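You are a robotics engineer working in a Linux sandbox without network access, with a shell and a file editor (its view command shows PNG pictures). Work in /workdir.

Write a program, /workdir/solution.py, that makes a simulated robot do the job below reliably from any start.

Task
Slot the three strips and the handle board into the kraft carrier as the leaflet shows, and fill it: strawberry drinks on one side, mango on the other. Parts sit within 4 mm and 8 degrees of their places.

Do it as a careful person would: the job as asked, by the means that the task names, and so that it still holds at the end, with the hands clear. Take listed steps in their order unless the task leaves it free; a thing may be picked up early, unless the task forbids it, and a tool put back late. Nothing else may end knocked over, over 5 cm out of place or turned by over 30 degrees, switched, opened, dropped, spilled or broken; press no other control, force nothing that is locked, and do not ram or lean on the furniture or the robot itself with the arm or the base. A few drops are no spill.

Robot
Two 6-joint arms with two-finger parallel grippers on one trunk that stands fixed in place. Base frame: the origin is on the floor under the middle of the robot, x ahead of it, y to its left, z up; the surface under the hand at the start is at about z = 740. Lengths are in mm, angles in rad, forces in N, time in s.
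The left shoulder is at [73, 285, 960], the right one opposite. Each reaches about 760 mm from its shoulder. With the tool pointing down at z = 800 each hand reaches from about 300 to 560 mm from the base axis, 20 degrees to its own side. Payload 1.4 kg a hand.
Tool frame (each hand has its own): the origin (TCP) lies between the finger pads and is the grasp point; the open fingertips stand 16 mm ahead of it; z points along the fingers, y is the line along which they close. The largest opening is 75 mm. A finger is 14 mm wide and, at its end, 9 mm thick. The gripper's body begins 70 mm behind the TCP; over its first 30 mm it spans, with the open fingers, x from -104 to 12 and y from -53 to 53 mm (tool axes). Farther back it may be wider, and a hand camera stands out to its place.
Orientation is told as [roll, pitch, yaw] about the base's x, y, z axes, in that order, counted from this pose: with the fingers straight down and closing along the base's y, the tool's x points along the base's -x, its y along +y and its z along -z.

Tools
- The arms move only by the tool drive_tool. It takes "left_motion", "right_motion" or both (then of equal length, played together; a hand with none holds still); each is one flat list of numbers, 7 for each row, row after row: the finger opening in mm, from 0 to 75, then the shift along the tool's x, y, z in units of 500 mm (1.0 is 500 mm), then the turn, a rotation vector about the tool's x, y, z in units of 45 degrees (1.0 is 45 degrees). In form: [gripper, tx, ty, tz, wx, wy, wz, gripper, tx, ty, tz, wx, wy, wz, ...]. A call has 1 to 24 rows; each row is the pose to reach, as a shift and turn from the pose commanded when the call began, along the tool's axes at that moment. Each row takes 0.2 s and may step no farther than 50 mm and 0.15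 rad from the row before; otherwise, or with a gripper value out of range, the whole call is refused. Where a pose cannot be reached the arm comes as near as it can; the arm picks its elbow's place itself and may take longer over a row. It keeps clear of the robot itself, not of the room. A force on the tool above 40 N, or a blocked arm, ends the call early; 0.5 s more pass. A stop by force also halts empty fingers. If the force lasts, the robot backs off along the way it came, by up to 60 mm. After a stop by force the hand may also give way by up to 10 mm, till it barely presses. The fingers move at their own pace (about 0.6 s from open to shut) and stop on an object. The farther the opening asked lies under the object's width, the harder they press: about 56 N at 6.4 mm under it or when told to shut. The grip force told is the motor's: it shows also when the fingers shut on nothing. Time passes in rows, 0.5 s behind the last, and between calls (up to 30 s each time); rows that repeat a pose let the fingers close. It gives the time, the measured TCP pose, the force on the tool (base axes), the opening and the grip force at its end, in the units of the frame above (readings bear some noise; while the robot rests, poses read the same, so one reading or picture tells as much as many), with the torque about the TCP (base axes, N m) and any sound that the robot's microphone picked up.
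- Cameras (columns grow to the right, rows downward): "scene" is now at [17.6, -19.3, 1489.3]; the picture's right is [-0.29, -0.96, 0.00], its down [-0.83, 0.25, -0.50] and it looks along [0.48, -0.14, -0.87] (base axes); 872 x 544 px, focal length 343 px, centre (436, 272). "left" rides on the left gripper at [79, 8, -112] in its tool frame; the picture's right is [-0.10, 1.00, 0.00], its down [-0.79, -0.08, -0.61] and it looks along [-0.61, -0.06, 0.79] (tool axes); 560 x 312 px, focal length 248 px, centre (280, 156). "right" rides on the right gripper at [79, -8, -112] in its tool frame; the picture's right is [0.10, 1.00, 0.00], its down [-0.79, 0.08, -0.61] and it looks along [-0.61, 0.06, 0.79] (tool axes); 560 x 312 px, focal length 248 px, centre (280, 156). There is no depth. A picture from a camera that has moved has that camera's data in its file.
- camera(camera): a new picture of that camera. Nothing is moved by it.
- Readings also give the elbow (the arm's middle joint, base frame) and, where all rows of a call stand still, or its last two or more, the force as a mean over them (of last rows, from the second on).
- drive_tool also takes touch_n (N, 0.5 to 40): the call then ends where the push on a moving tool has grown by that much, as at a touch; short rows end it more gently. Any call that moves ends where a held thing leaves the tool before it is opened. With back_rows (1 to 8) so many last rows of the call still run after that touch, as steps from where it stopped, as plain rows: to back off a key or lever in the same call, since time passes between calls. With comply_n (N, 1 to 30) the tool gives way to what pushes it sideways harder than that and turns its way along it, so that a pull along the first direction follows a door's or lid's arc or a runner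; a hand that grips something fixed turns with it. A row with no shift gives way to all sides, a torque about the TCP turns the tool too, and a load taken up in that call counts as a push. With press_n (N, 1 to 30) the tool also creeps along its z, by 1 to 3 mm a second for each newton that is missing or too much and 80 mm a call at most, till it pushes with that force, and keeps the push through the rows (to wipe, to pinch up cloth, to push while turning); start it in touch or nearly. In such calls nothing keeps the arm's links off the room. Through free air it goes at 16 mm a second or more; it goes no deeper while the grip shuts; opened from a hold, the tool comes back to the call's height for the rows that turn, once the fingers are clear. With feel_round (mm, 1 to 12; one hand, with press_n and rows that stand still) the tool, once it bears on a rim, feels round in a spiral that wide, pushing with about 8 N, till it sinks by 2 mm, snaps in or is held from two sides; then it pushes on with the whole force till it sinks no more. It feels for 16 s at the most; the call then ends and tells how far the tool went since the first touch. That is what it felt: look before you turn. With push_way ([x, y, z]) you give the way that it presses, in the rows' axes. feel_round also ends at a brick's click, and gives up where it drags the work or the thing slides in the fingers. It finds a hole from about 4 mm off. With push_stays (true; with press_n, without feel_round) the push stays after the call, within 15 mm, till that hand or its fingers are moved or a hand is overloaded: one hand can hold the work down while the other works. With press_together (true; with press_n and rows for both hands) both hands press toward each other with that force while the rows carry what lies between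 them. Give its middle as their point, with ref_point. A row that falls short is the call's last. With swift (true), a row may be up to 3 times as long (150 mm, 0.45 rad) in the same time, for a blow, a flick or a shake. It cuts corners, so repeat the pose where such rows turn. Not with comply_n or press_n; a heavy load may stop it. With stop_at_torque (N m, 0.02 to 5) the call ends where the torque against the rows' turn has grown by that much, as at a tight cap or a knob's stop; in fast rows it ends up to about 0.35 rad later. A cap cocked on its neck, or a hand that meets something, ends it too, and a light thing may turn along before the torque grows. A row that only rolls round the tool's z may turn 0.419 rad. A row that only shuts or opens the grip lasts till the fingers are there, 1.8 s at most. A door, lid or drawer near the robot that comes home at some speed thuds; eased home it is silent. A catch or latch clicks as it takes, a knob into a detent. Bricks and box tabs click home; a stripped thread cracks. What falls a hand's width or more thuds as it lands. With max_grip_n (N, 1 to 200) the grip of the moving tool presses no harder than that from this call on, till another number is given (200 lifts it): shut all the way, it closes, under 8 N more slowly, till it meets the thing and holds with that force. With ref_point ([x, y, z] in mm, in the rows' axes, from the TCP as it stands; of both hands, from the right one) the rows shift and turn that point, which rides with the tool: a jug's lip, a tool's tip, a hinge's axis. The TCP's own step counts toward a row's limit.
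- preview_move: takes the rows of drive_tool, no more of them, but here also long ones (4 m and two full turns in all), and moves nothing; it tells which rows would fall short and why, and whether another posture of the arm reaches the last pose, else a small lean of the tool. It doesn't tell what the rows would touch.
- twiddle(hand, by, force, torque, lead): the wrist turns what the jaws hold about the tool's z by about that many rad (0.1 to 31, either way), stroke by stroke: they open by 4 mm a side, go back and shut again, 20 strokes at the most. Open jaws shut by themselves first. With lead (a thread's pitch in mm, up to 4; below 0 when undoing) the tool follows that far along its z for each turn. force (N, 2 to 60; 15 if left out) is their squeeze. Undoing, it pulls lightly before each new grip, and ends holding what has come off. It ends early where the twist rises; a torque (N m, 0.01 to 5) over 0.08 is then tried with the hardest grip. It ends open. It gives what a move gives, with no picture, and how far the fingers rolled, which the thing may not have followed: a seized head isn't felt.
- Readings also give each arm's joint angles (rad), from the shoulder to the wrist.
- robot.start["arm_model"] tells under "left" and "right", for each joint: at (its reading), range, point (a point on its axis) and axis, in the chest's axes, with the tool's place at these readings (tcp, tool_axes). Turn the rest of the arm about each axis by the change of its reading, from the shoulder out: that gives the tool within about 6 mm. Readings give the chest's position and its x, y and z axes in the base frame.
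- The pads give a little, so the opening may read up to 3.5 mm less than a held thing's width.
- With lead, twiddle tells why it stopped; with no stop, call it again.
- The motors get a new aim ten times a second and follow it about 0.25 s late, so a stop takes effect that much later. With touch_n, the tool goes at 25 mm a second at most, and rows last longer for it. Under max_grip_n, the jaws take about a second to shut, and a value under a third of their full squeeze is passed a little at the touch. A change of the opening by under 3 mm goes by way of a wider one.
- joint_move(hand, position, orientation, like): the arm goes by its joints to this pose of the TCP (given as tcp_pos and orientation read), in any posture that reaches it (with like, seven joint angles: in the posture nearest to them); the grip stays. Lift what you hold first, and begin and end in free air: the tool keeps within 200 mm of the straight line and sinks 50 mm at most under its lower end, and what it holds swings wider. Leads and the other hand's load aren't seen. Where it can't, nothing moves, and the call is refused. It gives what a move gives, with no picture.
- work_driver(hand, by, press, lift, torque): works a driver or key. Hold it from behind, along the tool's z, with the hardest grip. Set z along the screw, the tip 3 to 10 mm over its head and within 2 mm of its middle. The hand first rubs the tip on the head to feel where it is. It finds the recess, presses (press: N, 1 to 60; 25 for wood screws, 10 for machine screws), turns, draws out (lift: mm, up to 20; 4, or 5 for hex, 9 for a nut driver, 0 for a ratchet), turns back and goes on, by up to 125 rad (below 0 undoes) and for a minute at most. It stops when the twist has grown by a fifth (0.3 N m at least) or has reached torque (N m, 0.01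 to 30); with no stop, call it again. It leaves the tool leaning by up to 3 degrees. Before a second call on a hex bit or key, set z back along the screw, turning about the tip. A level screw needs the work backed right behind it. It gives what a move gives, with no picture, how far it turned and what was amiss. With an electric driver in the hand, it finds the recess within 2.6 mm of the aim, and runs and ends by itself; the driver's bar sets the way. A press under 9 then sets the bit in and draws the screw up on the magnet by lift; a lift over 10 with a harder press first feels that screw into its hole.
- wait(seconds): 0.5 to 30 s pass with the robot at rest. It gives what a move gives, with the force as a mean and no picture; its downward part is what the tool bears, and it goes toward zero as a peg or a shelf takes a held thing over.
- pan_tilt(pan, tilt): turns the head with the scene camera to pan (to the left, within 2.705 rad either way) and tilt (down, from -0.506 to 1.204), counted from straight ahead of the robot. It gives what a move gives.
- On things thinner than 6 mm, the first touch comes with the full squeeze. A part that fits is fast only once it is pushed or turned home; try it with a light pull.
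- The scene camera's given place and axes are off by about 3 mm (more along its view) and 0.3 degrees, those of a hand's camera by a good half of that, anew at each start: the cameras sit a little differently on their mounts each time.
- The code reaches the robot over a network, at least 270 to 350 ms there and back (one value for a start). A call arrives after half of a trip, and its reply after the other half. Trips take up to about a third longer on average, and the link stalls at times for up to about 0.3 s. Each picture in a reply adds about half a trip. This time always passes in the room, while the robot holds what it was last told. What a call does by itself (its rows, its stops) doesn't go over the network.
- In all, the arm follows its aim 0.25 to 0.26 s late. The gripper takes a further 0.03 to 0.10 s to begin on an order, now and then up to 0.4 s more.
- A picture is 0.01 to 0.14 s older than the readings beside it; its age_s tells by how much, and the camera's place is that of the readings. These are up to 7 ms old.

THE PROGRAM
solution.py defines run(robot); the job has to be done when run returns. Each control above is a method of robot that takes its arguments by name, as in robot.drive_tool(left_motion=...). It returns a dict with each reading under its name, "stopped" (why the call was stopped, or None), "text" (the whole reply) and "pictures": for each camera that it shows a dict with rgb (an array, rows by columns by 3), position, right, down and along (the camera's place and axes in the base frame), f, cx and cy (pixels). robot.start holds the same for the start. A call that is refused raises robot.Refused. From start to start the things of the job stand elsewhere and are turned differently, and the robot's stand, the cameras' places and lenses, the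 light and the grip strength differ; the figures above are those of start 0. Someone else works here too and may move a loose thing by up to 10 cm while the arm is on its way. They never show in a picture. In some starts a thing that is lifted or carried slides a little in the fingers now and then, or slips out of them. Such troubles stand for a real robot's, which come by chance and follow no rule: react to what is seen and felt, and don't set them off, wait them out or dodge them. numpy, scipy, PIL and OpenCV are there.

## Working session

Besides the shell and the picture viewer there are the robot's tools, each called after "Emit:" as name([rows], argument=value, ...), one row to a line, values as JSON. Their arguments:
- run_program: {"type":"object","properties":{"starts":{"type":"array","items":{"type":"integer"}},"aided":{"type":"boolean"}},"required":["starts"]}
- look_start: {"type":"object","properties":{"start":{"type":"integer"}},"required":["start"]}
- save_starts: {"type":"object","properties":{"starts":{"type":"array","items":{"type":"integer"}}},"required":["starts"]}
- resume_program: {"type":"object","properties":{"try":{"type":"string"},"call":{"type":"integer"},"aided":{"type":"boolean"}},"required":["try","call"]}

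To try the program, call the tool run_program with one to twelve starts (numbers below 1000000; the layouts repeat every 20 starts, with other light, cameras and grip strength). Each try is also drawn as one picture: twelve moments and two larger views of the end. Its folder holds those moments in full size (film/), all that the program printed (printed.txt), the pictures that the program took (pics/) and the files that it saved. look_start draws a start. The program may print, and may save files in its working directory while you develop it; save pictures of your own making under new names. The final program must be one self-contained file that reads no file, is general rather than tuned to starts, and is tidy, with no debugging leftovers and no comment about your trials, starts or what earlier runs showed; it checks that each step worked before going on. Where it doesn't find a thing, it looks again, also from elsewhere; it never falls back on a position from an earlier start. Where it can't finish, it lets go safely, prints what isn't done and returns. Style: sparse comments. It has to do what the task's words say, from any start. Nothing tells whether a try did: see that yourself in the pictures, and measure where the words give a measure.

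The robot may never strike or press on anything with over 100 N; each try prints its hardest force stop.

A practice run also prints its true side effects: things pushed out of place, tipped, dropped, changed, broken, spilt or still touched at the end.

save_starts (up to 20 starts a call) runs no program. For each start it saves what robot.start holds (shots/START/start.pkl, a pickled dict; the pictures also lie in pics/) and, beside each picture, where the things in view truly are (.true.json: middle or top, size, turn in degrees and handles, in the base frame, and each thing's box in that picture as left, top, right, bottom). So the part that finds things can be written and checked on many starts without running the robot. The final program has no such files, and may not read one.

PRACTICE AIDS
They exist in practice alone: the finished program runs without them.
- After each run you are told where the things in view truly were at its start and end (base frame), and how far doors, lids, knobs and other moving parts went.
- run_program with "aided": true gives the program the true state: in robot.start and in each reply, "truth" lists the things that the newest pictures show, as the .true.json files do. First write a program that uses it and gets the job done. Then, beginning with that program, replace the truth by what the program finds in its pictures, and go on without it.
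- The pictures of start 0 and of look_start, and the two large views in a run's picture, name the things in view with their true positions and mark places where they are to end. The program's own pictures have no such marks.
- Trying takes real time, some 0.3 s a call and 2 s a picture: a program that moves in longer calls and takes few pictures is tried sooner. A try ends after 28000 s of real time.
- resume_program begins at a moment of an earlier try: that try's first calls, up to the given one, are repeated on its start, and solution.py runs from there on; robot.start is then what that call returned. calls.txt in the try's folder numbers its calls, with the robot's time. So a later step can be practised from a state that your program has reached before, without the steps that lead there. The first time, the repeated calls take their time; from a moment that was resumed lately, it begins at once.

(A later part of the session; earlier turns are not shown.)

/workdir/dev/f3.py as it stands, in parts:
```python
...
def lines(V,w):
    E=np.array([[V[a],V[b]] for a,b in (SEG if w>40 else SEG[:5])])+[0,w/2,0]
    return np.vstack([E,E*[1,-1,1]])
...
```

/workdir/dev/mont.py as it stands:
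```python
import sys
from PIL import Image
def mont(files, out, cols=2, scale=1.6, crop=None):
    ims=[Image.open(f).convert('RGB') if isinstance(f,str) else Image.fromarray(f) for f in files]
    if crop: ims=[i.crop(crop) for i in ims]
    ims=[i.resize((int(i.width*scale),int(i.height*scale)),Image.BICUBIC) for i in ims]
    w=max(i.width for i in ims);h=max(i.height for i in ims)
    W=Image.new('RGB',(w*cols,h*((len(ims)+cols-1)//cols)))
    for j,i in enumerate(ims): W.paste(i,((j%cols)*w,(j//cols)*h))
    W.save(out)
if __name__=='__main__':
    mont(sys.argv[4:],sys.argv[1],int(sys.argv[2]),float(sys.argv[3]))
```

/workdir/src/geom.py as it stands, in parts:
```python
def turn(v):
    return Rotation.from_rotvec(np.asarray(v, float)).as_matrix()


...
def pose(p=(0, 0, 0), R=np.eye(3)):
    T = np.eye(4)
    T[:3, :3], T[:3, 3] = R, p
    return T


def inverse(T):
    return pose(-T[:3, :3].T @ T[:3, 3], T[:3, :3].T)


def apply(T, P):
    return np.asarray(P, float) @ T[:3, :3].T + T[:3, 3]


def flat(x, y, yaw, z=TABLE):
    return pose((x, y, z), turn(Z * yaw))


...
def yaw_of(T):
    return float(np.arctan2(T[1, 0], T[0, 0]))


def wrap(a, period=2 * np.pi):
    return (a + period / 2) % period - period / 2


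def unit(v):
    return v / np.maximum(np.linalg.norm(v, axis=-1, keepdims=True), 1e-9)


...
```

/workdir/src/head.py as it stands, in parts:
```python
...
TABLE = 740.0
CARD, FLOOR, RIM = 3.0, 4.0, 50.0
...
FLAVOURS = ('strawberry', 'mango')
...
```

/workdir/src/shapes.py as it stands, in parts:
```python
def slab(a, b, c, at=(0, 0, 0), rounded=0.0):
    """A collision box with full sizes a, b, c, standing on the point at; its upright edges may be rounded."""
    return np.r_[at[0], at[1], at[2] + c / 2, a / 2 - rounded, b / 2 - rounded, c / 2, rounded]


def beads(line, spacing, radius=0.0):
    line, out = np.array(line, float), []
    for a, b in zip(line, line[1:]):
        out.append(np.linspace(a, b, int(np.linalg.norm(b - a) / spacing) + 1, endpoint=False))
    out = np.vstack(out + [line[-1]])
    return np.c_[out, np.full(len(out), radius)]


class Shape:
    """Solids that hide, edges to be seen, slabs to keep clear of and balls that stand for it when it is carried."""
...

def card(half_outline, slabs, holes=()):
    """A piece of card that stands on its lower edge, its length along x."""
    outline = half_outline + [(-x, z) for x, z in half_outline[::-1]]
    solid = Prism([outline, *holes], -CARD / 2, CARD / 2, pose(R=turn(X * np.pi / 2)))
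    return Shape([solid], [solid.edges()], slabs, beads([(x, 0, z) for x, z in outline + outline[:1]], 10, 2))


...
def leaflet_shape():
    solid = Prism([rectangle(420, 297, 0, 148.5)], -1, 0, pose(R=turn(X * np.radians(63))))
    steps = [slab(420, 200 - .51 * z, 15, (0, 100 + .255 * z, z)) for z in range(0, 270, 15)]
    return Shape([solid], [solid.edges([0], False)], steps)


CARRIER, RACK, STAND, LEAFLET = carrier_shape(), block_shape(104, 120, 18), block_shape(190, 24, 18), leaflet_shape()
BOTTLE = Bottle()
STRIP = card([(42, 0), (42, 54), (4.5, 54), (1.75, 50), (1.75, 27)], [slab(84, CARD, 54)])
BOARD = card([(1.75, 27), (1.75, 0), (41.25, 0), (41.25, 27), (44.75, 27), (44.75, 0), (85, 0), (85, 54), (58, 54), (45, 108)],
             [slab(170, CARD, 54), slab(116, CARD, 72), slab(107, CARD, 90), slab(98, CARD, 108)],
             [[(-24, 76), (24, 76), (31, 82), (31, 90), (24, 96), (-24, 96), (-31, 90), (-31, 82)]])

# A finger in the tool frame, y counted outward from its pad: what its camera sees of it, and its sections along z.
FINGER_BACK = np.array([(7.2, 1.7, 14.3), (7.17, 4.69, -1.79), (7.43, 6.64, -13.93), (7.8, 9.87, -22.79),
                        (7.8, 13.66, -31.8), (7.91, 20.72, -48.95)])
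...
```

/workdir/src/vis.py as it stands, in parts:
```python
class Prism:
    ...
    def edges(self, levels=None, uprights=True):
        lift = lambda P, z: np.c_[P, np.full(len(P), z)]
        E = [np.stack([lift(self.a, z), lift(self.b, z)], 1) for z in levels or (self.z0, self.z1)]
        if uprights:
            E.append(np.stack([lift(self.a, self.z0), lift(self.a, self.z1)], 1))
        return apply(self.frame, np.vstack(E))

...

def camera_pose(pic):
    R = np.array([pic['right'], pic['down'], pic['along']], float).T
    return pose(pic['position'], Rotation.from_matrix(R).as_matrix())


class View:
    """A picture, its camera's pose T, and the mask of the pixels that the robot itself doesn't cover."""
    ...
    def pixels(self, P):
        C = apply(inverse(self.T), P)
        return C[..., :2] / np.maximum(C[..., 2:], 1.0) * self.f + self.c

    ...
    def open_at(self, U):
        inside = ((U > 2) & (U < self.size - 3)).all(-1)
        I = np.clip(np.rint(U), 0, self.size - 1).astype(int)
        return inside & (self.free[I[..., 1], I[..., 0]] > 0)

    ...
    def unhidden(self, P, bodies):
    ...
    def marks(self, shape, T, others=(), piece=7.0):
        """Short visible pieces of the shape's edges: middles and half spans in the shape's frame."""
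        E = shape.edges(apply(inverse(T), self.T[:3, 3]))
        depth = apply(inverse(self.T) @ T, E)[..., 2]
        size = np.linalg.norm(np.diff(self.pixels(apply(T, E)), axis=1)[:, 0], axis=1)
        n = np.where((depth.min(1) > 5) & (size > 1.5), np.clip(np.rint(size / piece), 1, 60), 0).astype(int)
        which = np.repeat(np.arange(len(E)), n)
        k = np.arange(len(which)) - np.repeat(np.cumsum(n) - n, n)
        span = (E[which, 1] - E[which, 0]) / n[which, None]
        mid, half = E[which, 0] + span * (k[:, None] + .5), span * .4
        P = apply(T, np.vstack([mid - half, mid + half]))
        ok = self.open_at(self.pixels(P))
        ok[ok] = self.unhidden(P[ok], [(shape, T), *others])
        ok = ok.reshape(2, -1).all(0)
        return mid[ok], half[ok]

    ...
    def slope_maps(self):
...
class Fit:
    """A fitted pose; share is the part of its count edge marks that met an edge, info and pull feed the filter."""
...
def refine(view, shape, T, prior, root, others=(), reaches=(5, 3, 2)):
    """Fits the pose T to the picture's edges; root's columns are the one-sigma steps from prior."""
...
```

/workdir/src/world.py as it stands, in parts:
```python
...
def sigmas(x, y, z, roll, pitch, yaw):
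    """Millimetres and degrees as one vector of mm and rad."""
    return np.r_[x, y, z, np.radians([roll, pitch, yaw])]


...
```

```bash
cd /workdir; cat > dev/tools.py <<'E'
import sys,time,pickle,glob,json; sys.path.insert(0,'/workdir/dev')
from mont import mont
def rectify(view,T,xr,yr,sc=6,grid=10,gain=1.0):
    xs=np.arange(xr[0],xr[1],1/sc);ys=np.arange(yr[1],yr[0],-1/sc)
    P=np.stack([*np.meshgrid(xs,ys),np.zeros((len(ys),len(xs)))],-1)
    U=view.pixels(apply(T,P)).astype(np.float32)
    im=cv2.remap(view.rgb,U[...,0],U[...,1],cv2.INTER_CUBIC)
    im=np.clip(255*(im/255.)**(1/gain),0,255).astype(np.uint8)
    for x in np.arange(np.ceil(xr[0]/grid)*grid,xr[1],grid):
        cv2.putText(im,'%d'%x,(int((x-xr[0])*sc)-10,12),0,.4,(0,255,255))
        for y in np.arange(np.ceil(yr[0]/grid)*grid,yr[1],grid):
            cv2.drawMarker(im,(int(round((x-xr[0])*sc)),int(round((yr[1]-y)*sc))),(0,0,255),cv2.MARKER_CROSS,7)
            cv2.putText(im,'%d'%y,(2,int((yr[1]-y)*sc)+4),0,.4,(0,255,255))
    return im
def overlay(view,items,sc=3,gain=1.0,mask=False):
    im=cv2.resize(view.rgb,None,fx=sc,fy=sc,interpolation=cv2.INTER_CUBIC)
    im=np.clip(255*(im/255.)**(1/gain),0,255).astype(np.uint8)
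    if mask:
        m=cv2.resize(view.free,None,fx=sc,fy=sc,interpolation=cv2.INTER_NEAREST); im[cv2.morphologyEx(m,cv2.MORPH_GRADIENT,np.ones((2,2)))>0]=(255,0,0)
    for k,(shape,T) in enumerate(items):
        mid,half=view.marks(shape,T,[b for j,b in enumerate(items) if j!=k])
        for a,b in zip(view.pixels(apply(T,mid-half*.6)),view.pixels(apply(T,mid+half*.6))):
            cv2.line(im,tuple(np.int32(((a+.5)*sc-.5)*16)),tuple(np.int32(((b+.5)*sc-.5)*16)),(0,0,255) if shape is not CARRIER else (255,0,255),1,cv2.LINE_AA,4)
    return im
np.set_printoptions(suppress=True,precision=2,linewidth=170)
XZ=pose((0,0,0),turn(X*np.pi/2))
SH={'kraft drinks carrier':CARRIER,'cross strip':STRIP,'handle board':BOARD,'strawberry drink':BOTTLE,'mango drink':BOTTLE}
def truths(T):
    return [(SH[t['name']],flat(t['centre'][0],t['centre'][1],np.radians(t['yaw']),t['foot_top_z'][0])) for t in T if t['name'] in SH]
E
cat > dev/load.py <<'E'
import os
for f in 'head geom chain vis shapes world arm find table job'.split():
    if os.path.exists(f'/workdir/src/{f}.py'): exec(compile(open(f'/workdir/src/{f}.py').read(),f,'exec'))
exec(open('/workdir/dev/tools.py').read())
E
cat > dev/s1.py <<'E'
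exec(open('dev/load.py').read())
ims=[]
for s in (0,4,6,9):
    S,o=pickle.load(open(f'runs/009_start{s}/log.pkl','rb')); v=View(o['pictures']['scene'])
    U=v.pixels(np.array([[200,330,740],[200,-450,740],[700,330,900],[700,-450,900.]])); a=np.maximum(U.min(0),0).astype(int); b=U.max(0).astype(int)
    im=v.rgb[a[1]:b[1],a[0]:b[0]]; ims.append(cv2.resize(im,None,fx=900/im.shape[1],fy=900/im.shape[1],interpolation=cv2.INTER_CUBIC))
mont(ims,'tmp/a.png',2,1)
E
python dev/s1.py
```

```text
(no output)
```

View /workdir/tmp/a.png

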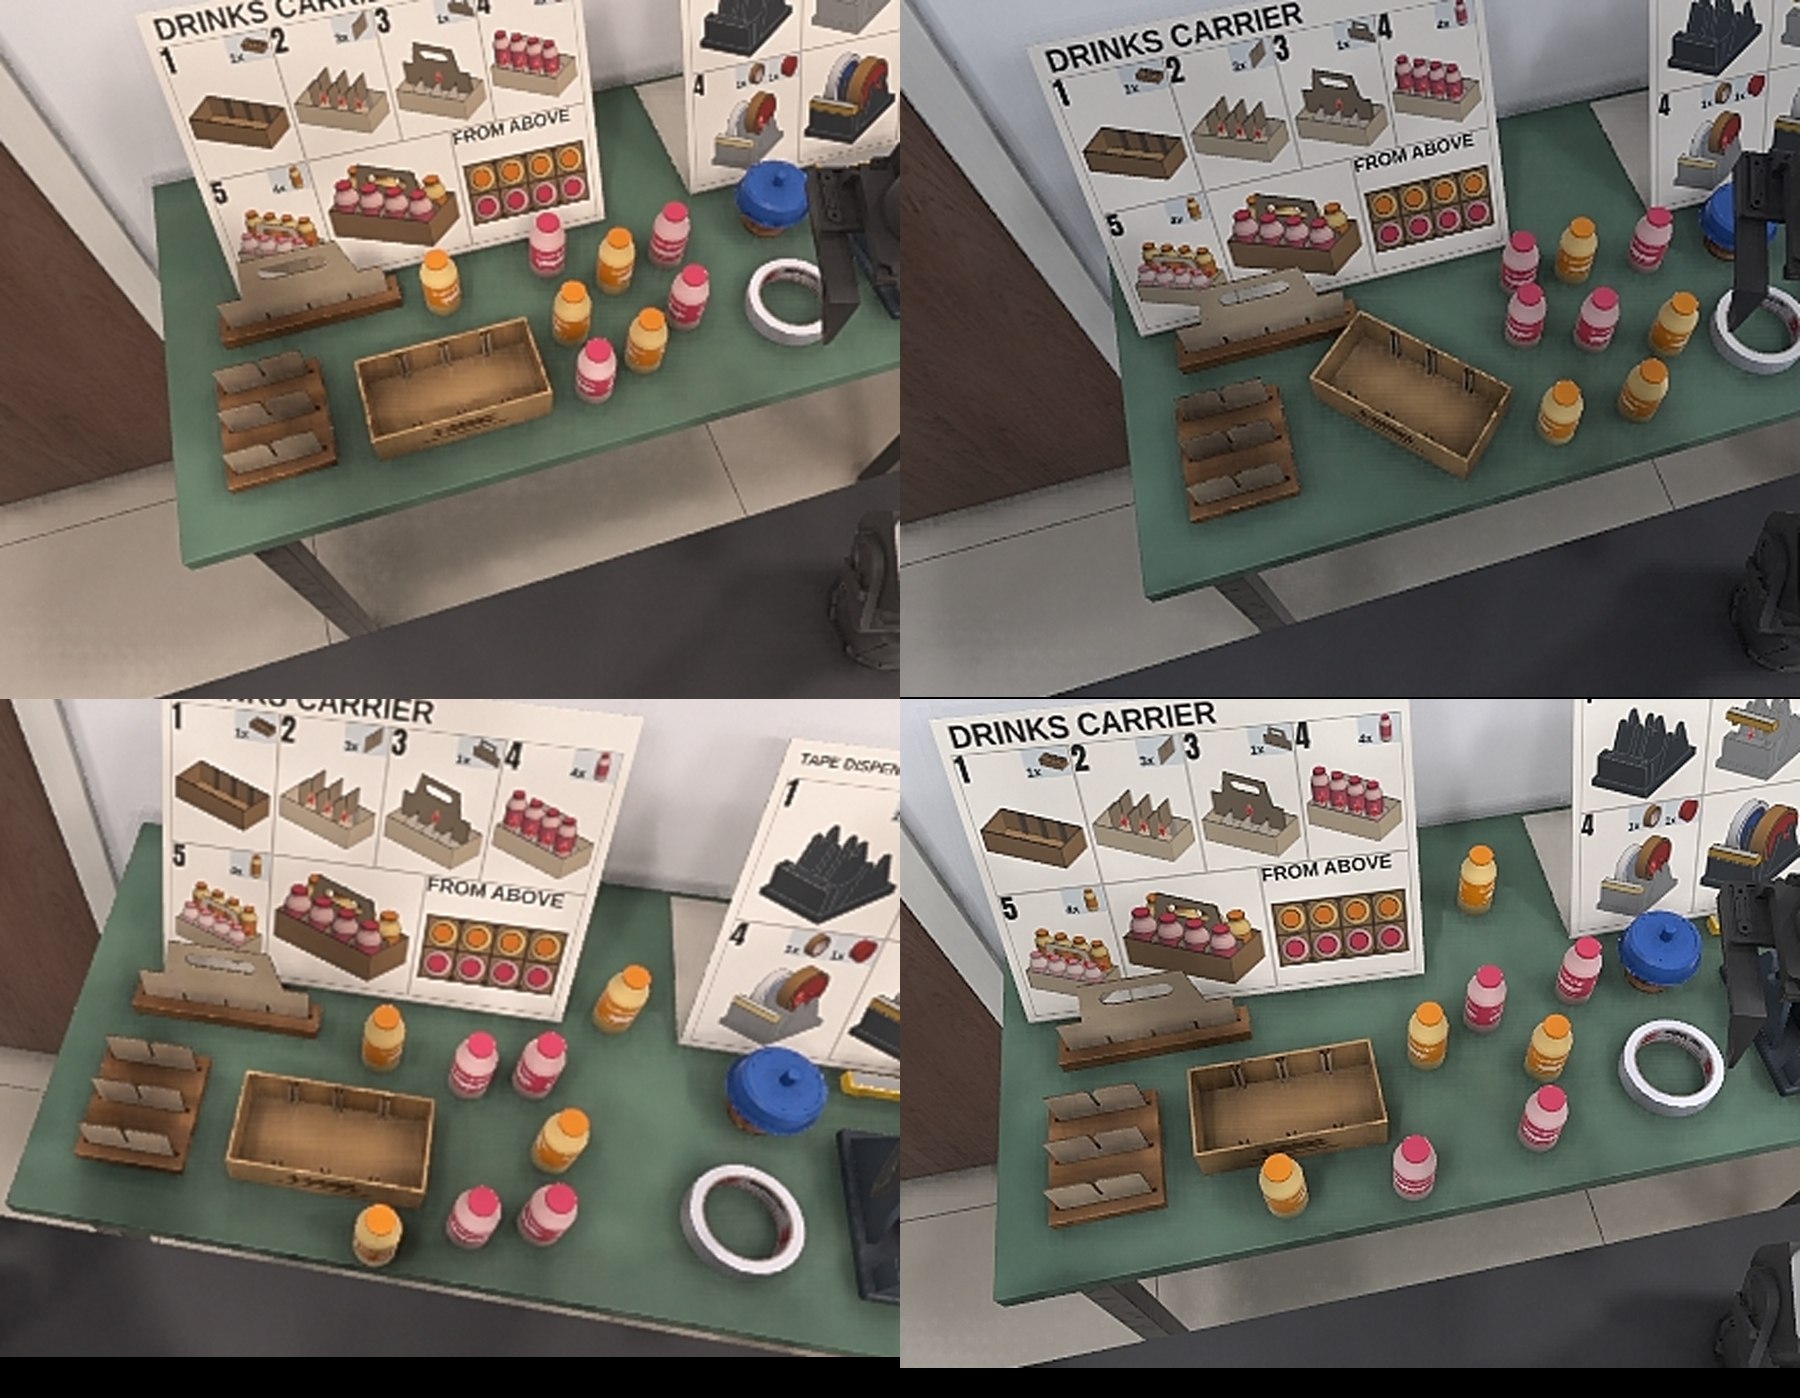

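```bash
cd /workdir; python - <<'E'
s=open('src/shapes.py').read()
s=s.replace('''def card(half''','''class Group(Shape):
    def __init__(self, parts):
        super().__init__([], [apply(T, shape.lines) for shape, T in parts])
        self.parts = parts

    def hides(self, eye, P):
        return np.any([shape.hides(apply(inverse(T), eye), apply(inverse(T), P)) for shape, T in self.parts], 0)


def card(half''')
s=s.replace('''
# A finger in''','''RACKED = [pose((0, y, FLOOR)) for y in (-45, 0, 45)]
FULL_RACK = Group([(RACK, np.eye(4))] + [(STRIP, T) for T in RACKED])
FULL_STAND = Group([(STAND, np.eye(4)), (BOARD, pose(Z * FLOOR))])

# A finger in''')
s=s.replace("return Shape([solid], [solid.edges([0], False)], steps)","return Shape([solid], [solid.edges([0], False)], steps + [slab(1500, 40, 500, (0, 225, 0))])")
open('src/shapes.py','w').write(s)
E
cat > src/find.py <<'E'


def tints(view):
    """Maps of how much each pixel looks like a strawberry's pink, a mango's orange, brown card or wood, the table."""
    r, g, b = np.moveaxis(np.log(cv2.GaussianBlur(view.rgb, (0, 0), .6).astype(np.float32) + 12), 2, 0)
    over = lambda v, low, high: np.clip((v - low) / (high - low), 0, 1)
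    return {'strawberry': over(r - g, .4, .65) * over(b - g, -.02, .1),
            'mango': over(r - b, .85, 1.15) * over(g - b, .45, .65),
            'brown': over(r - g, 0, .08) * over(g - b, 0, .1),
            'table': over(g - r, .03, .12)}


def grid(low, high, spacing):
    return np.stack(np.meshgrid(*(np.arange(a, b + 1, spacing) for a, b in zip(low, high))), -1).reshape(-1, 2)


def lookup(view, image, P):
    """The image's values where the points show, zero where the robot or the picture's border hides them."""
    U = view.pixels(P)
    I = np.clip(np.rint(U), 0, view.size - 1).astype(int)
    return image[I[..., 1], I[..., 0]] * view.open_at(U)


def on_table(spots, height=0.0):
    return np.c_[spots, np.full(len(spots), TABLE + height)]


def loose_root(shift=4.0, angle=3.0):
    return np.diag(sigmas(shift, shift, 2, .4, .4, angle))


def sweep(view, shape, spots, yaws, others=(), tries=6):
    """Tries a shape standing at every spot and heading; returns the best fits, the best first."""
    if not len(spots):
        return []
    maps, back, scores = view.slope_maps() * view.free, inverse(view.T), []
    for yaw in yaws:
        T = flat(*spots.mean(0), yaw)
        eye = apply(inverse(T), view.T[:3, 3])
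        mid, half = pieces(shape.edges(eye), np.linalg.norm(np.diff(shape.edges(eye), axis=1)[:, 0], axis=1) / shape.radius * 5)
        seen = ~shape.hides(eye, mid)
        mid, half = mid[seen] @ T[:3, :3].T @ back[:3, :3].T, half[seen] @ T[:3, :3].T @ back[:3, :3].T
        C = (apply(back, on_table(spots))[:, None] + mid).astype(np.float32)
        U = C[..., :2] / np.maximum(C[..., 2:], 1)
        t = half[:, :2] - U * half[:, 2:]
        kind = np.rint(np.arctan2(t[..., 0], -t[..., 1]) / np.pi * 12).astype(int) % 12
        I = np.clip(np.rint(U * view.f + view.c), 0, view.size - 1).astype(int)
        inside = ((I > 0) & (I < view.size - 1)).all(-1)
        scores.append((maps[kind, I[..., 1], I[..., 0]] * inside).mean(1))
    scores, fits = np.array(scores), []
    for _ in range(tries):
        k, i = np.unravel_index(scores.argmax(), scores.shape)
        scores[np.ix_(np.abs(wrap(yaws - yaws[k], np.pi)) < .15, np.linalg.norm(spots - spots[i], axis=1) < shape.radius / 8)] = -1
        T = flat(*spots[i], yaws[k])
        fits.append(refine(view, shape, T, T, loose_root(), others, (4, 3, 2)))
    return sorted(fits, key=lambda fit: -fit.score)


def find_brown(view, shape, low, high, others=()):
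    """The carrier, the full rack or the full stand."""
    spots = grid(low, high, 4.0)
    brown = cv2.blur(tints(view)['brown'], (5, 5))
    spots = spots[lookup(view, brown, on_table(spots, 18)) > .6]
    fits = sweep(view, shape, spots, np.radians(np.arange(-180, 0, 3.0)), others)
    return fits[0] if fits else Fit(np.eye(4))


def find_leaflets(view):
    found = []
    for low, high in ((-300, 300), (-900, -320)):
        fits = sweep(view, LEAFLET, grid((400, low), (720, high), 5.0), np.radians(np.arange(-100, -79, 1.5)), tries=4)
        found += [fit for fit in fits[:1] if fit.share > .4]
    return found


CAP_TOP = np.array([(0, 0, 84), (7, 0, 84), (-7, 0, 84), (0, 7, 84), (0, -7, 84)], float)


def find_bottles(view, low, high, others=()):
    """Standing bottles, as (flavour, fit), the surest first."""
    spots, colours, found = grid(low, high, 2.5), tints(view), []
    base = on_table(spots)
    toward = unit((view.T[:3, 3] - base) * (1, 1, 0))
    for flavour in FLAVOURS:
        cap = lookup(view, colours[flavour], base[:, None] + CAP_TOP).mean(1)
        shoulder = lookup(view, colours[flavour], base + 17.5 * toward + Z * 63)
        label = lookup(view, cv2.blur(colours[flavour], (3, 3)), base + 19 * toward + Z * 46)
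        score = cap - .3 * shoulder + .2 * label - (cap < .6)
        for _ in range(24):
            i = score.argmax()
            if score[i] < .5:
                break
            score[np.linalg.norm(spots - spots[i], axis=1) < 12] = -1
            T = flat(*spots[i], 0)
            fit = refine(view, BOTTLE, T, T, loose_root(3, .01), others, (3, 2))
            if lookup(view, colours[flavour], apply(fit.T, CAP_TOP)).mean() > .6:
                found.append((flavour, fit))
    apart = []
    for flavour, fit in sorted(found, key=lambda f: -f[1].score):
        if all(np.linalg.norm(fit.T[:2, 3] - other.T[:2, 3]) > 33 for _, other in apart):
            apart.append((flavour, fit))
    return apart
E
python - <<'E'
s=open('/workdir/src/vis.py').read()
a=s.index("        n = np.where((depth.min(1)"); b=s.index("        P = apply(T, np.vstack([mid - half")
s=s[:a]+"        keep = (depth.min(1) > 5) & (size > 1.5)\n        mid, half = pieces(E[keep], np.clip(size[keep] / piece, 1, 60))\n"+s[b:]
s=s.replace('def camera_pose(','''def pieces(edges, counts):
    """Cuts each edge into about so many pieces; gives their middles and (shortened) half spans."""
    n = np.rint(counts).astype(int)
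    which = np.repeat(np.arange(len(edges)), n)
    k = np.arange(len(which)) - np.repeat(np.cumsum(n) - n, n)
    span = (edges[which, 1] - edges[which, 0]) / n[which, None]
    return edges[which, 0] + span * (k[:, None] + .5), span * .4


def camera_pose(''')
open('/workdir/src/vis.py','w').write(s)
E
cat > dev/s2.py <<'E'
exec(open('dev/load.py').read())
ims=[]
d=lambda f:'(%.0f %.0f %.0f %.0f° sh%.2f n%d s%.0f)'%(*f.T[:3,3],np.degrees(yaw_of(f.T)),f.share,f.count,f.score)
for s in range(10):
    S,o=pickle.load(open(f'runs/009_start{s}/log.pkl','rb')); v=View(o['pictures']['scene']); t0=time.time()
    fs=[find_brown(v,sh,(180,-300),(680,350)) for sh in (CARRIER,FULL_RACK,FULL_STAND)]; t1=time.time()
    ls=find_leaflets(v); t2=time.time()
    bs=find_bottles(v,(150,-520),(720,300)); t3=time.time()
    tr=[T for sh,T in truths(o['truth']) if sh is BOTTLE]
    print(s,*map(d,fs+ls),np.diff([t0,t1,t2,t3]))
    print('   ',' '.join('%s%.2f/%d/%.0f'%(n[0],f.share,f.count,min(np.linalg.norm(f.T[:2,3]-T[:2,3]) for T in tr)) for n,f in bs))
    if s in(4,6):
        im=overlay(v,list(zip((CARRIER,FULL_RACK,FULL_STAND),[f.T for f in fs]))+[(LEAFLET,f.T) for f in ls]+[(BOTTLE,f.T) for n,f in bs[:8]],4)
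        ims.append(im[250:1450,950:2800])
mont(ims[:1],'tmp/a.png',1,1)
E
python dev/s2.py
```

```text
0 (390 -38 739 -90° sh0.73 n94 s39) (413 143 740 -90° sh0.68 n90 s34) (671 -273 740 -9° sh0.47 n53 s8) (572 -57 742 -88° sh0.52 n84 s17) (568 -472 740 -90° sh0.55 n78 s19) [48.39  1.05  0.75]
    s0.78/50/6 s0.78/46/7 s0.76/46/7 s0.76/47/7 m0.74/51/7 m0.73/45/7 m0.74/46/6 m0.70/46/8 m0.66/46/95 m0.59/43/76 m0.59/42/84 s0.55/43/44 s0.52/40/48 m0.40/51/33 s0.40/51/29 m0.40/48/53 m0.38/51/41 m0.47/45/32 s0.40/46/52 s0.33/58/47
1 (294 25 738 -91° sh0.66 n117 s42) (319 189 738 -90° sh0.54 n115 s27) (520 309 740 -148° sh0.42 n70 s8) (489 -1 736 -91° sh0.65 n106 s32) (472 -417 738 -91° sh0.46 n105 s16) [14.21  1.07  0.6 ]
    m0.85/70/8 m0.79/70/7 s0.81/72/8 s0.76/73/8 m0.76/71/8 s0.78/70/7 s0.76/70/9 m0.74/70/8 m0.54/61/92 m0.51/61/88 s0.47/65/78 s0.45/69/52 s0.45/53/245 s0.39/53/255 s0.23/71/44
2 (423 69 739 -87° sh0.71 n100 s40) (415 230 739 -90° sh0.64 n90 s30) (541 176 740 -89° sh0.51 n73 s15) (588 97 738 -91° sh0.62 n91 s27) (561 -487 738 -87° sh0.55 n98 s22) [12.62  1.24  0.53]
    m0.80/70/5 m0.83/70/5 s0.77/73/5 s0.73/63/4 s0.76/54/5 m0.74/56/4 s0.71/57/5 m0.66/54/102 m0.63/57/4 m0.65/50/112 m0.61/51/98 m0.58/52/94 s0.52/54/53 s0.46/56/40 s0.42/53/80 s0.42/55/50 m0.28/70/39
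3 (304 38 738 -89° sh0.78 n107 s50) (313 227 739 -90° sh0.65 n96 s33) (277 -43 740 -179° sh0.42 n92 s9) (480 83 738 -90° sh0.52 n99 s20) (469 -504 739 -90° sh0.59 n90 s25) [14.84  0.8   0.5 ]
    s0.87/71/7 s0.79/75/7 m0.83/71/7 s0.81/67/7 s0.77/71/8 m0.82/67/7 m0.79/63/8 m0.76/60/9 m0.64/56/82 m0.61/58/97 m0.60/59/110 m0.58/57/83 s0.57/56/181 s0.52/57/48 s0.48/57/49 s0.47/50/237 s0.42/58/66 m0.35/70/49 s0.35/70/45 m0.30/68/45 s0.27/70/41
4 (367 -93 739 -136° sh0.78 n91 s43) (363 88 740 -90° sh0.67 n90 s33) (486 33 741 -88° sh0.56 n73 s18) (530 -44 741 -90° sh0.67 n86 s31) (523 -637 739 -90° sh0.53 n76 s16) [11.97  0.77  0.48]
    m0.78/54/5 m0.82/47/3 m0.75/55/3 s0.82/48/3 s0.82/46/3 s0.82/45/2 m0.76/50/1 s0.80/45/3 m0.67/43/151 m0.68/41/105 m0.63/39/89 s0.58/45/58 s0.55/47/108 s0.52/47/139 s0.49/37/227 m0.41/52/37 s0.43/47/58 m0.41/47/50 s0.35/51/46 s0.37/38/247 s0.34/51/48
5 (420 -75 738 -88° sh0.85 n114 s62) (423 90 739 -90° sh0.70 n118 s47) (668 -255 740 -84° sh0.40 n76 s8) (577 -87 743 -87° sh0.63 n104 s31) (581 -634 740 -90° sh0.64 n94 s31) [23.88  1.    0.7 ]
    s0.85/70/8 m0.81/73/8 s0.79/73/8 m0.78/69/10 s0.79/67/8 s0.82/61/9 m0.76/66/9 m0.72/60/9 m0.58/59/112 m0.55/59/113 s0.55/59/74 m0.55/54/115 m0.51/57/116 s0.50/57/75 m0.46/73/41 m0.42/71/43 m0.40/62/42 s0.35/73/44 m0.33/73/40 s0.30/72/48 s0.31/71/44 s0.28/72/29
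6 (310 41 739 -90° sh0.72 n98 s40) (320 225 739 -90° sh0.65 n81 s29) (561 258 739 -165° sh0.45 n56 s8) (488 41 739 -91° sh0.65 n86 s29) (477 -496 737 -90° sh0.50 n98 s19) [15.14  0.98  0.47]
    s0.86/69/9 s0.79/71/9 m0.75/74/9 m0.77/65/9 s0.77/53/10 m0.74/53/9 s0.74/53/10 m0.74/50/10 m0.72/46/119 m0.65/47/112 m0.61/48/79 s0.50/49/82 s0.50/46/84 s0.45/49/73 m0.44/52/38 s0.44/41/185 m0.34/70/34 m0.32/51/41 s0.27/55/38
7 (316 -18 739 -91° sh0.74 n113 s49) (311 136 739 -90° sh0.60 n116 s35) (434 80 741 -87° sh0.46 n85 s13) (467 -32 743 -94° sh0.60 n105 s27) (472 -461 740 -91° sh0.50 n104 s20) [13.07  1.01  0.57]
    s0.80/72/5 m0.79/71/4 m0.81/73/3 m0.78/71/4 s0.77/73/4 s0.77/71/4 s0.72/72/5 m0.80/63/3 m0.54/62/84 m0.49/61/104 m0.46/60/100 s0.43/53/220 s0.44/53/177 s0.39/70/71 s0.39/67/46 m0.36/71/47 s0.36/65/67 s0.34/71/39 m0.32/70/36
8 (445 17 736 -104° sh0.79 n115 s54) (417 188 738 -90° sh0.63 n115 s38) (535 133 742 -88° sh0.54 n90 s20) (593 -25 739 -88° sh0.52 n109 s24) (575 -530 736 -87° sh0.50 n102 s16) [12.79  1.07  0.63]
    s0.85/73/5 m0.85/72/5 s0.81/73/5 m0.80/72/5 s0.82/72/5 s0.80/71/5 m0.79/72/5 m0.81/69/5 m0.59/62/79 m0.52/60/108 m0.50/61/100 m0.50/61/130 m0.47/72/44 s0.43/65/45 s0.43/64/64 s0.41/63/87 m0.40/73/43 s0.39/72/40 s0.27/70/43 m0.25/73/41
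9 (373 11 738 -91° sh0.81 n114 s57) (365 189 740 -90° sh0.67 n110 s40) (487 132 740 -86° sh0.55 n88 s22) (525 54 740 -93° sh0.62 n101 s30) (505 -530 740 -91° sh0.48 n94 s16) [11.26  0.79  0.62]
    s0.86/71/3 s0.84/70/4 m0.81/72/3 m0.83/69/3 m0.77/71/4 s0.80/61/3 s0.77/64/2 m0.75/55/2 m0.60/58/179 m0.58/59/141 m0.52/59/157 s0.46/60/108 s0.50/51/144 s0.48/46/196 s0.42/60/153 m0.37/56/56 s0.29/71/47 m0.26/71/45
```

View /workdir/tmp/a.png

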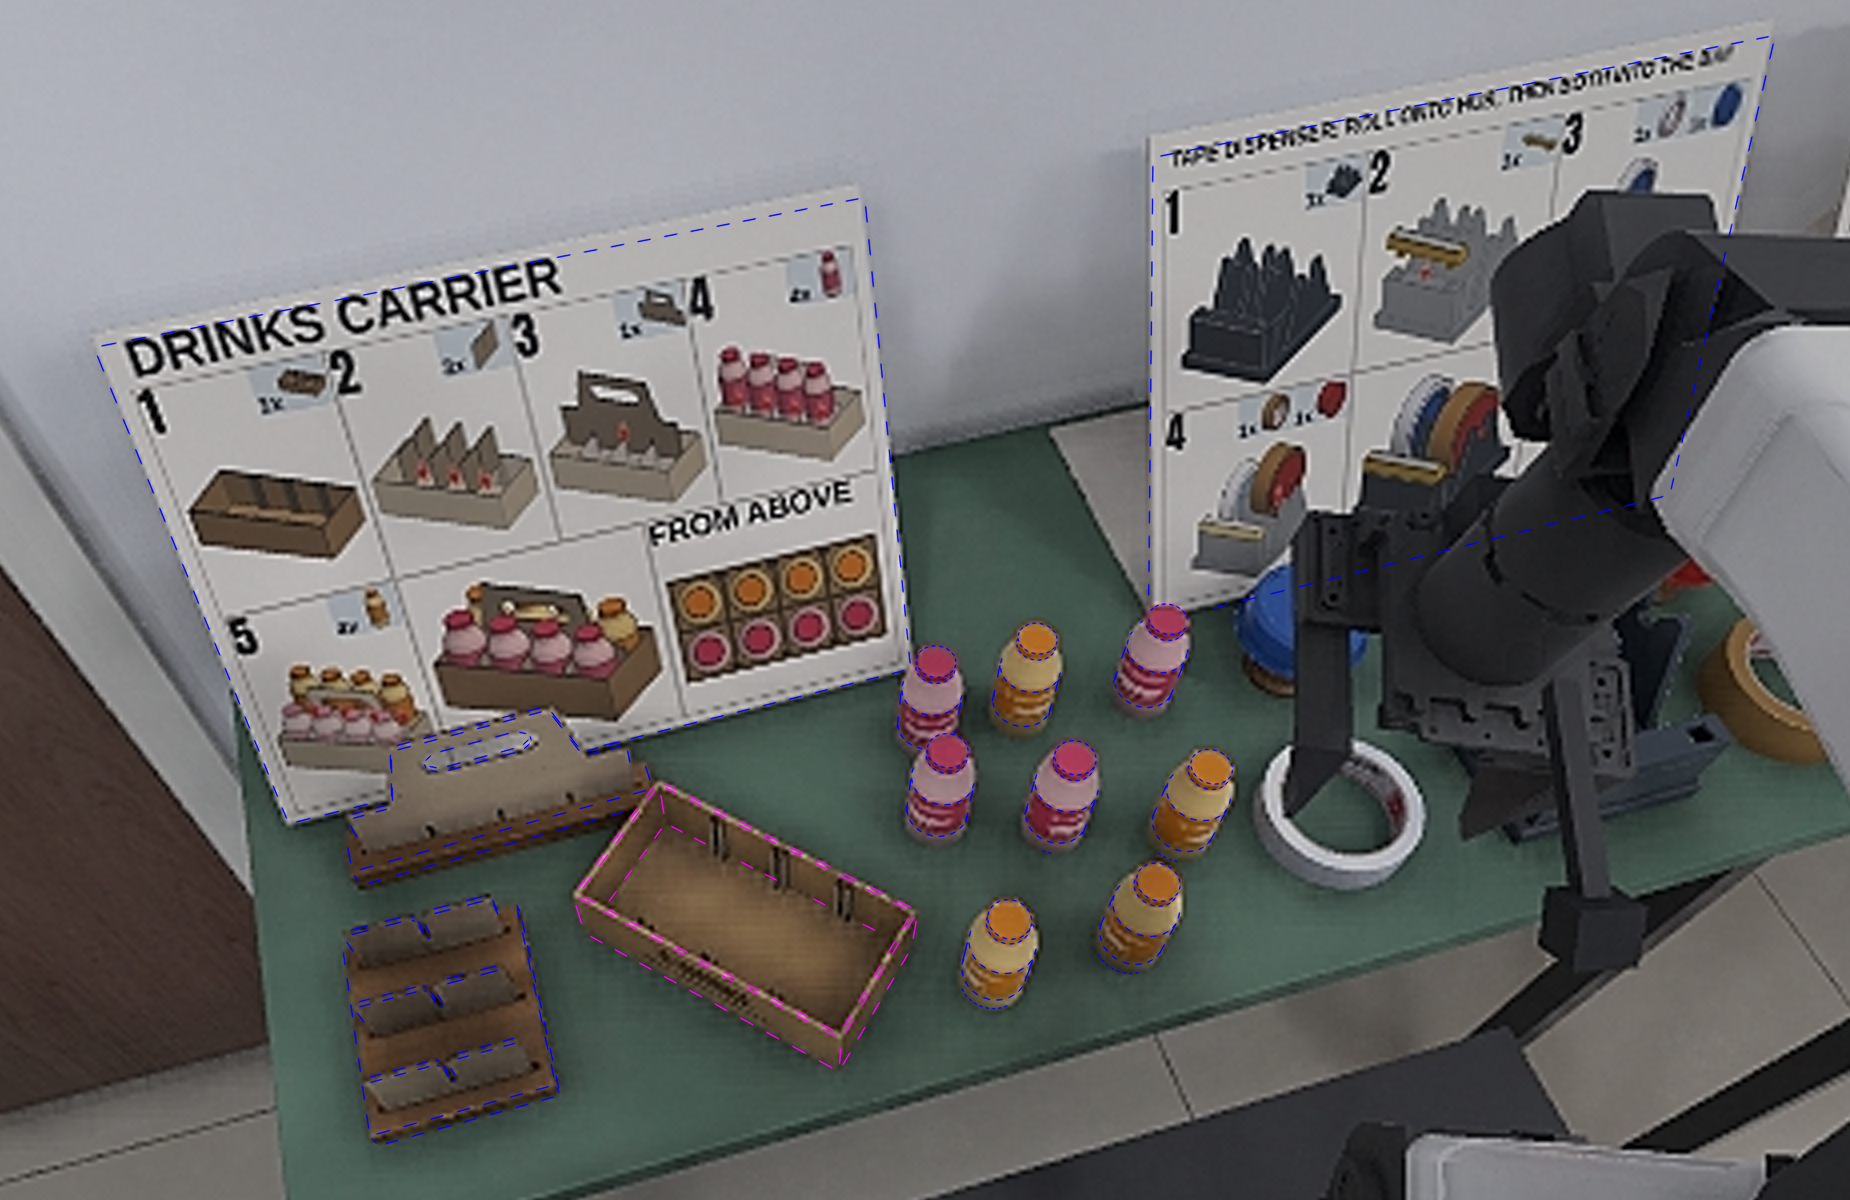

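```bash
cd /workdir; python - <<'E'
s=open('src/find.py').read()
a=s.index('def find_brown'); b=s.index('def find_leaflets')
s=s[:a]+'''def open_spots(view, low, high, spacing, others):
    """Spots on the table top that no leaflet hides and no other thing stands on."""
    spots = grid(low, high, spacing)
    green = cv2.morphologyEx((tints(view)['table'] > .5).astype(np.uint8), cv2.MORPH_OPEN, np.ones((5, 5)))
    if not green.any():
        return spots[:0]
    top = cv2.fillConvexPoly(np.zeros_like(green), cv2.convexHull(cv2.findNonZero(green)), 1)
    spots = spots[lookup(view, top, on_table(spots)) > 0]
    spots = spots[view.unhidden(on_table(spots, 30), [other for other in others if other[0] is LEAFLET])]
    for shape, T in others:
        if len(shape.slabs):
            spots = spots[gap(shape, T, on_table(spots, 10)) > 10]
    return spots


def find_brown(view, shape, low, high, others=()):
    """The carrier, the full rack or the full stand."""
    spots, brown = open_spots(view, low, high, 4.0, others), tints(view)['brown']
    width = np.abs(shape.lines[..., :2]).max((0, 1)).min() * .6
    around = np.c_[grid((-width, -width), (width, width), width), np.full(9, 18)]
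    spots = spots[lookup(view, brown, on_table(spots)[:, None] + around).mean(1) > .7]
    fits = sweep(view, shape, spots, np.radians(np.arange(-180, 0, 3.0)), others)
    return fits[0] if fits else Fit(np.eye(4))


'''+s[b:]
s=s.replace("spots, colours, found = grid(low, high, 2.5), tints(view), []","spots, colours, found = open_spots(view, low, high, 2.5, others), tints(view), []\n    if not len(spots):\n        return []")
open('src/find.py','w').write(s)
s=open('src/shapes.py').read()
s=s.replace('''def beads(''','''def gap(shape, T, P):
    """Distances of points from the slabs of a shape at T."""
    d = np.abs(apply(inverse(T), P)[:, None] - shape.slabs[:, :3]) - shape.slabs[:, 3:6]
    sideways = np.linalg.norm(np.maximum(d[..., :2], 0), axis=-1) - shape.slabs[:, 6]
    return np.hypot(np.maximum(sideways, 0), np.maximum(d[..., 2], 0)).min(1)


def beads(''')
s=s.replace("for shape, T in parts])\n        self.parts","for shape, T in parts], parts[0][0].slabs)\n        self.parts")
open('src/shapes.py','w').write(s)
s=open('dev/s2.py').read()
s=s.replace("""    fs=[find_brown(v,sh,(180,-300),(680,350)) for sh in (CARRIER,FULL_RACK,FULL_STAND)]; t1=time.time()
    ls=find_leaflets(v); t2=time.time()
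    bs=find_bottles(v,(150,-520),(720,300))""","""    ls=find_leaflets(v); t1=time.time(); ot=[(LEAFLET,f.T) for f in ls]; fs=[]
    for sh in (CARRIER,FULL_RACK,FULL_STAND): fs.append(find_brown(v,sh,(180,-300),(680,350),ot)); ot.append((sh,fs[-1].T))
    t2=time.time()
    bs=find_bottles(v,(150,-520),(720,300),ot)""").replace("fs+ls","fs")
open('dev/s2.py','w').write(s)
E
python dev/s2.py
```

```text
0 (390 -38 739 -90° sh0.73 n94 s39) (413 143 740 -90° sh0.68 n90 s34) (540 88 741 -90° sh0.50 n76 s15) [2.24 3.   0.68]
    s0.78/50/6 s0.78/46/7 s0.76/46/7 s0.76/47/7 m0.74/51/7 m0.73/45/7 m0.74/46/6 m0.70/46/8 s0.55/43/44 s0.52/40/48 m0.40/51/33 m0.44/35/53 s0.40/51/29 m0.38/51/41 m0.47/45/32 s0.40/46/52 s0.33/58/47
1 (294 25 738 -91° sh0.66 n117 s42) (319 189 738 -90° sh0.54 n115 s27) (439 135 741 -87° sh0.46 n89 s13) [3.3  3.02 0.61]
    m0.85/70/8 m0.79/70/7 s0.81/72/8 s0.76/73/8 m0.76/71/8 s0.78/70/7 s0.76/70/9 m0.74/70/8 s0.45/69/52 s0.40/66/75 s0.23/71/44
2 (423 69 739 -87° sh0.71 n100 s40) (415 230 739 -90° sh0.64 n90 s30) (541 176 740 -89° sh0.51 n73 s15) [1.83 2.99 1.83]
    m0.80/70/5 m0.83/70/5 s0.77/73/5 s0.73/63/4 s0.76/54/5 m0.74/56/4 s0.71/57/5 m0.63/57/4 s0.52/54/53 s0.46/56/40 s0.42/53/80 s0.37/50/49 m0.28/70/39
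3 (304 38 738 -89° sh0.78 n107 s50) (313 227 739 -90° sh0.65 n96 s33) (435 174 740 -87° sh0.56 n78 s20) [1.61 2.34 1.42]
    s0.87/71/7 s0.79/75/7 m0.83/71/7 s0.81/67/7 s0.77/71/8 m0.82/67/7 m0.79/63/8 m0.76/60/9 s0.52/57/48 s0.48/57/49 s0.42/58/66 m0.39/46/48 s0.35/70/45 m0.30/68/45 s0.27/70/41
4 (367 -93 739 -136° sh0.78 n91 s43) (363 88 740 -90° sh0.67 n90 s33) (486 33 741 -88° sh0.56 n71 s18) [1.38 2.14 0.58]
    m0.78/54/5 m0.82/47/3 m0.75/55/3 s0.82/48/3 s0.82/46/3 s0.82/45/2 m0.76/50/1 s0.80/45/3 s0.57/47/141 s0.57/45/57 m0.41/52/37 s0.43/47/58 m0.41/47/50 s0.35/51/46 s0.38/53/55
5 (420 -75 738 -88° sh0.85 n114 s62) (423 90 739 -90° sh0.70 n118 s47) (543 36 742 -90° sh0.47 n89 s13) [1.47 2.49 0.53]
    s0.85/70/8 m0.81/73/8 s0.79/73/8 m0.78/69/10 s0.79/67/8 s0.82/61/9 m0.81/57/9 m0.72/60/9 s0.51/61/73 s0.47/58/86 s0.47/57/74 m0.40/62/42 s0.35/73/44 m0.33/73/40 s0.30/72/48 s0.29/72/28 s0.31/71/44
6 (310 41 739 -90° sh0.72 n98 s40) (320 225 739 -90° sh0.65 n81 s29) (442 171 741 -87° sh0.55 n73 s17) [1.33 2.18 0.53]
    s0.86/69/9 s0.79/71/9 m0.75/74/9 m0.77/65/9 s0.77/53/10 m0.74/53/9 s0.74/53/10 m0.74/50/10 s0.52/49/80 s0.51/46/84 m0.48/34/36 m0.34/70/34 m0.32/51/41 s0.27/55/38
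7 (316 -18 739 -91° sh0.74 n113 s49) (311 136 739 -90° sh0.60 n116 s35) (434 80 741 -87° sh0.46 n85 s13) [1.45 2.06 0.42]
    s0.80/72/5 m0.79/71/4 m0.81/73/3 m0.78/71/4 s0.77/73/4 s0.77/71/4 s0.72/72/5 m0.78/63/4 m0.49/55/46 s0.34/71/39 m0.32/70/36
8 (445 17 736 -104° sh0.79 n115 s54) (417 188 738 -90° sh0.63 n115 s38) (535 133 742 -88° sh0.55 n81 s19) [1.37 2.74 0.97]
    s0.85/73/5 m0.85/72/5 s0.81/73/5 m0.80/72/5 s0.82/72/5 s0.80/71/5 m0.79/72/5 m0.81/69/5 s0.43/65/45 s0.43/64/64 s0.41/63/87 m0.51/49/45 m0.40/73/43 s0.39/72/40 s0.27/70/43 m0.25/73/41
9 (373 11 738 -91° sh0.81 n114 s57) (365 189 740 -90° sh0.67 n110 s40) (487 132 740 -86° sh0.55 n88 s22) [1.51 2.42 0.63]
    s0.86/71/3 s0.84/70/4 m0.81/72/3 m0.83/69/3 m0.77/71/4 s0.80/61/3 s0.77/64/2 m0.75/55/2 s0.44/61/128 s0.43/60/95 s0.42/60/153 m0.37/56/56 s0.29/71/47 m0.26/71/45
```

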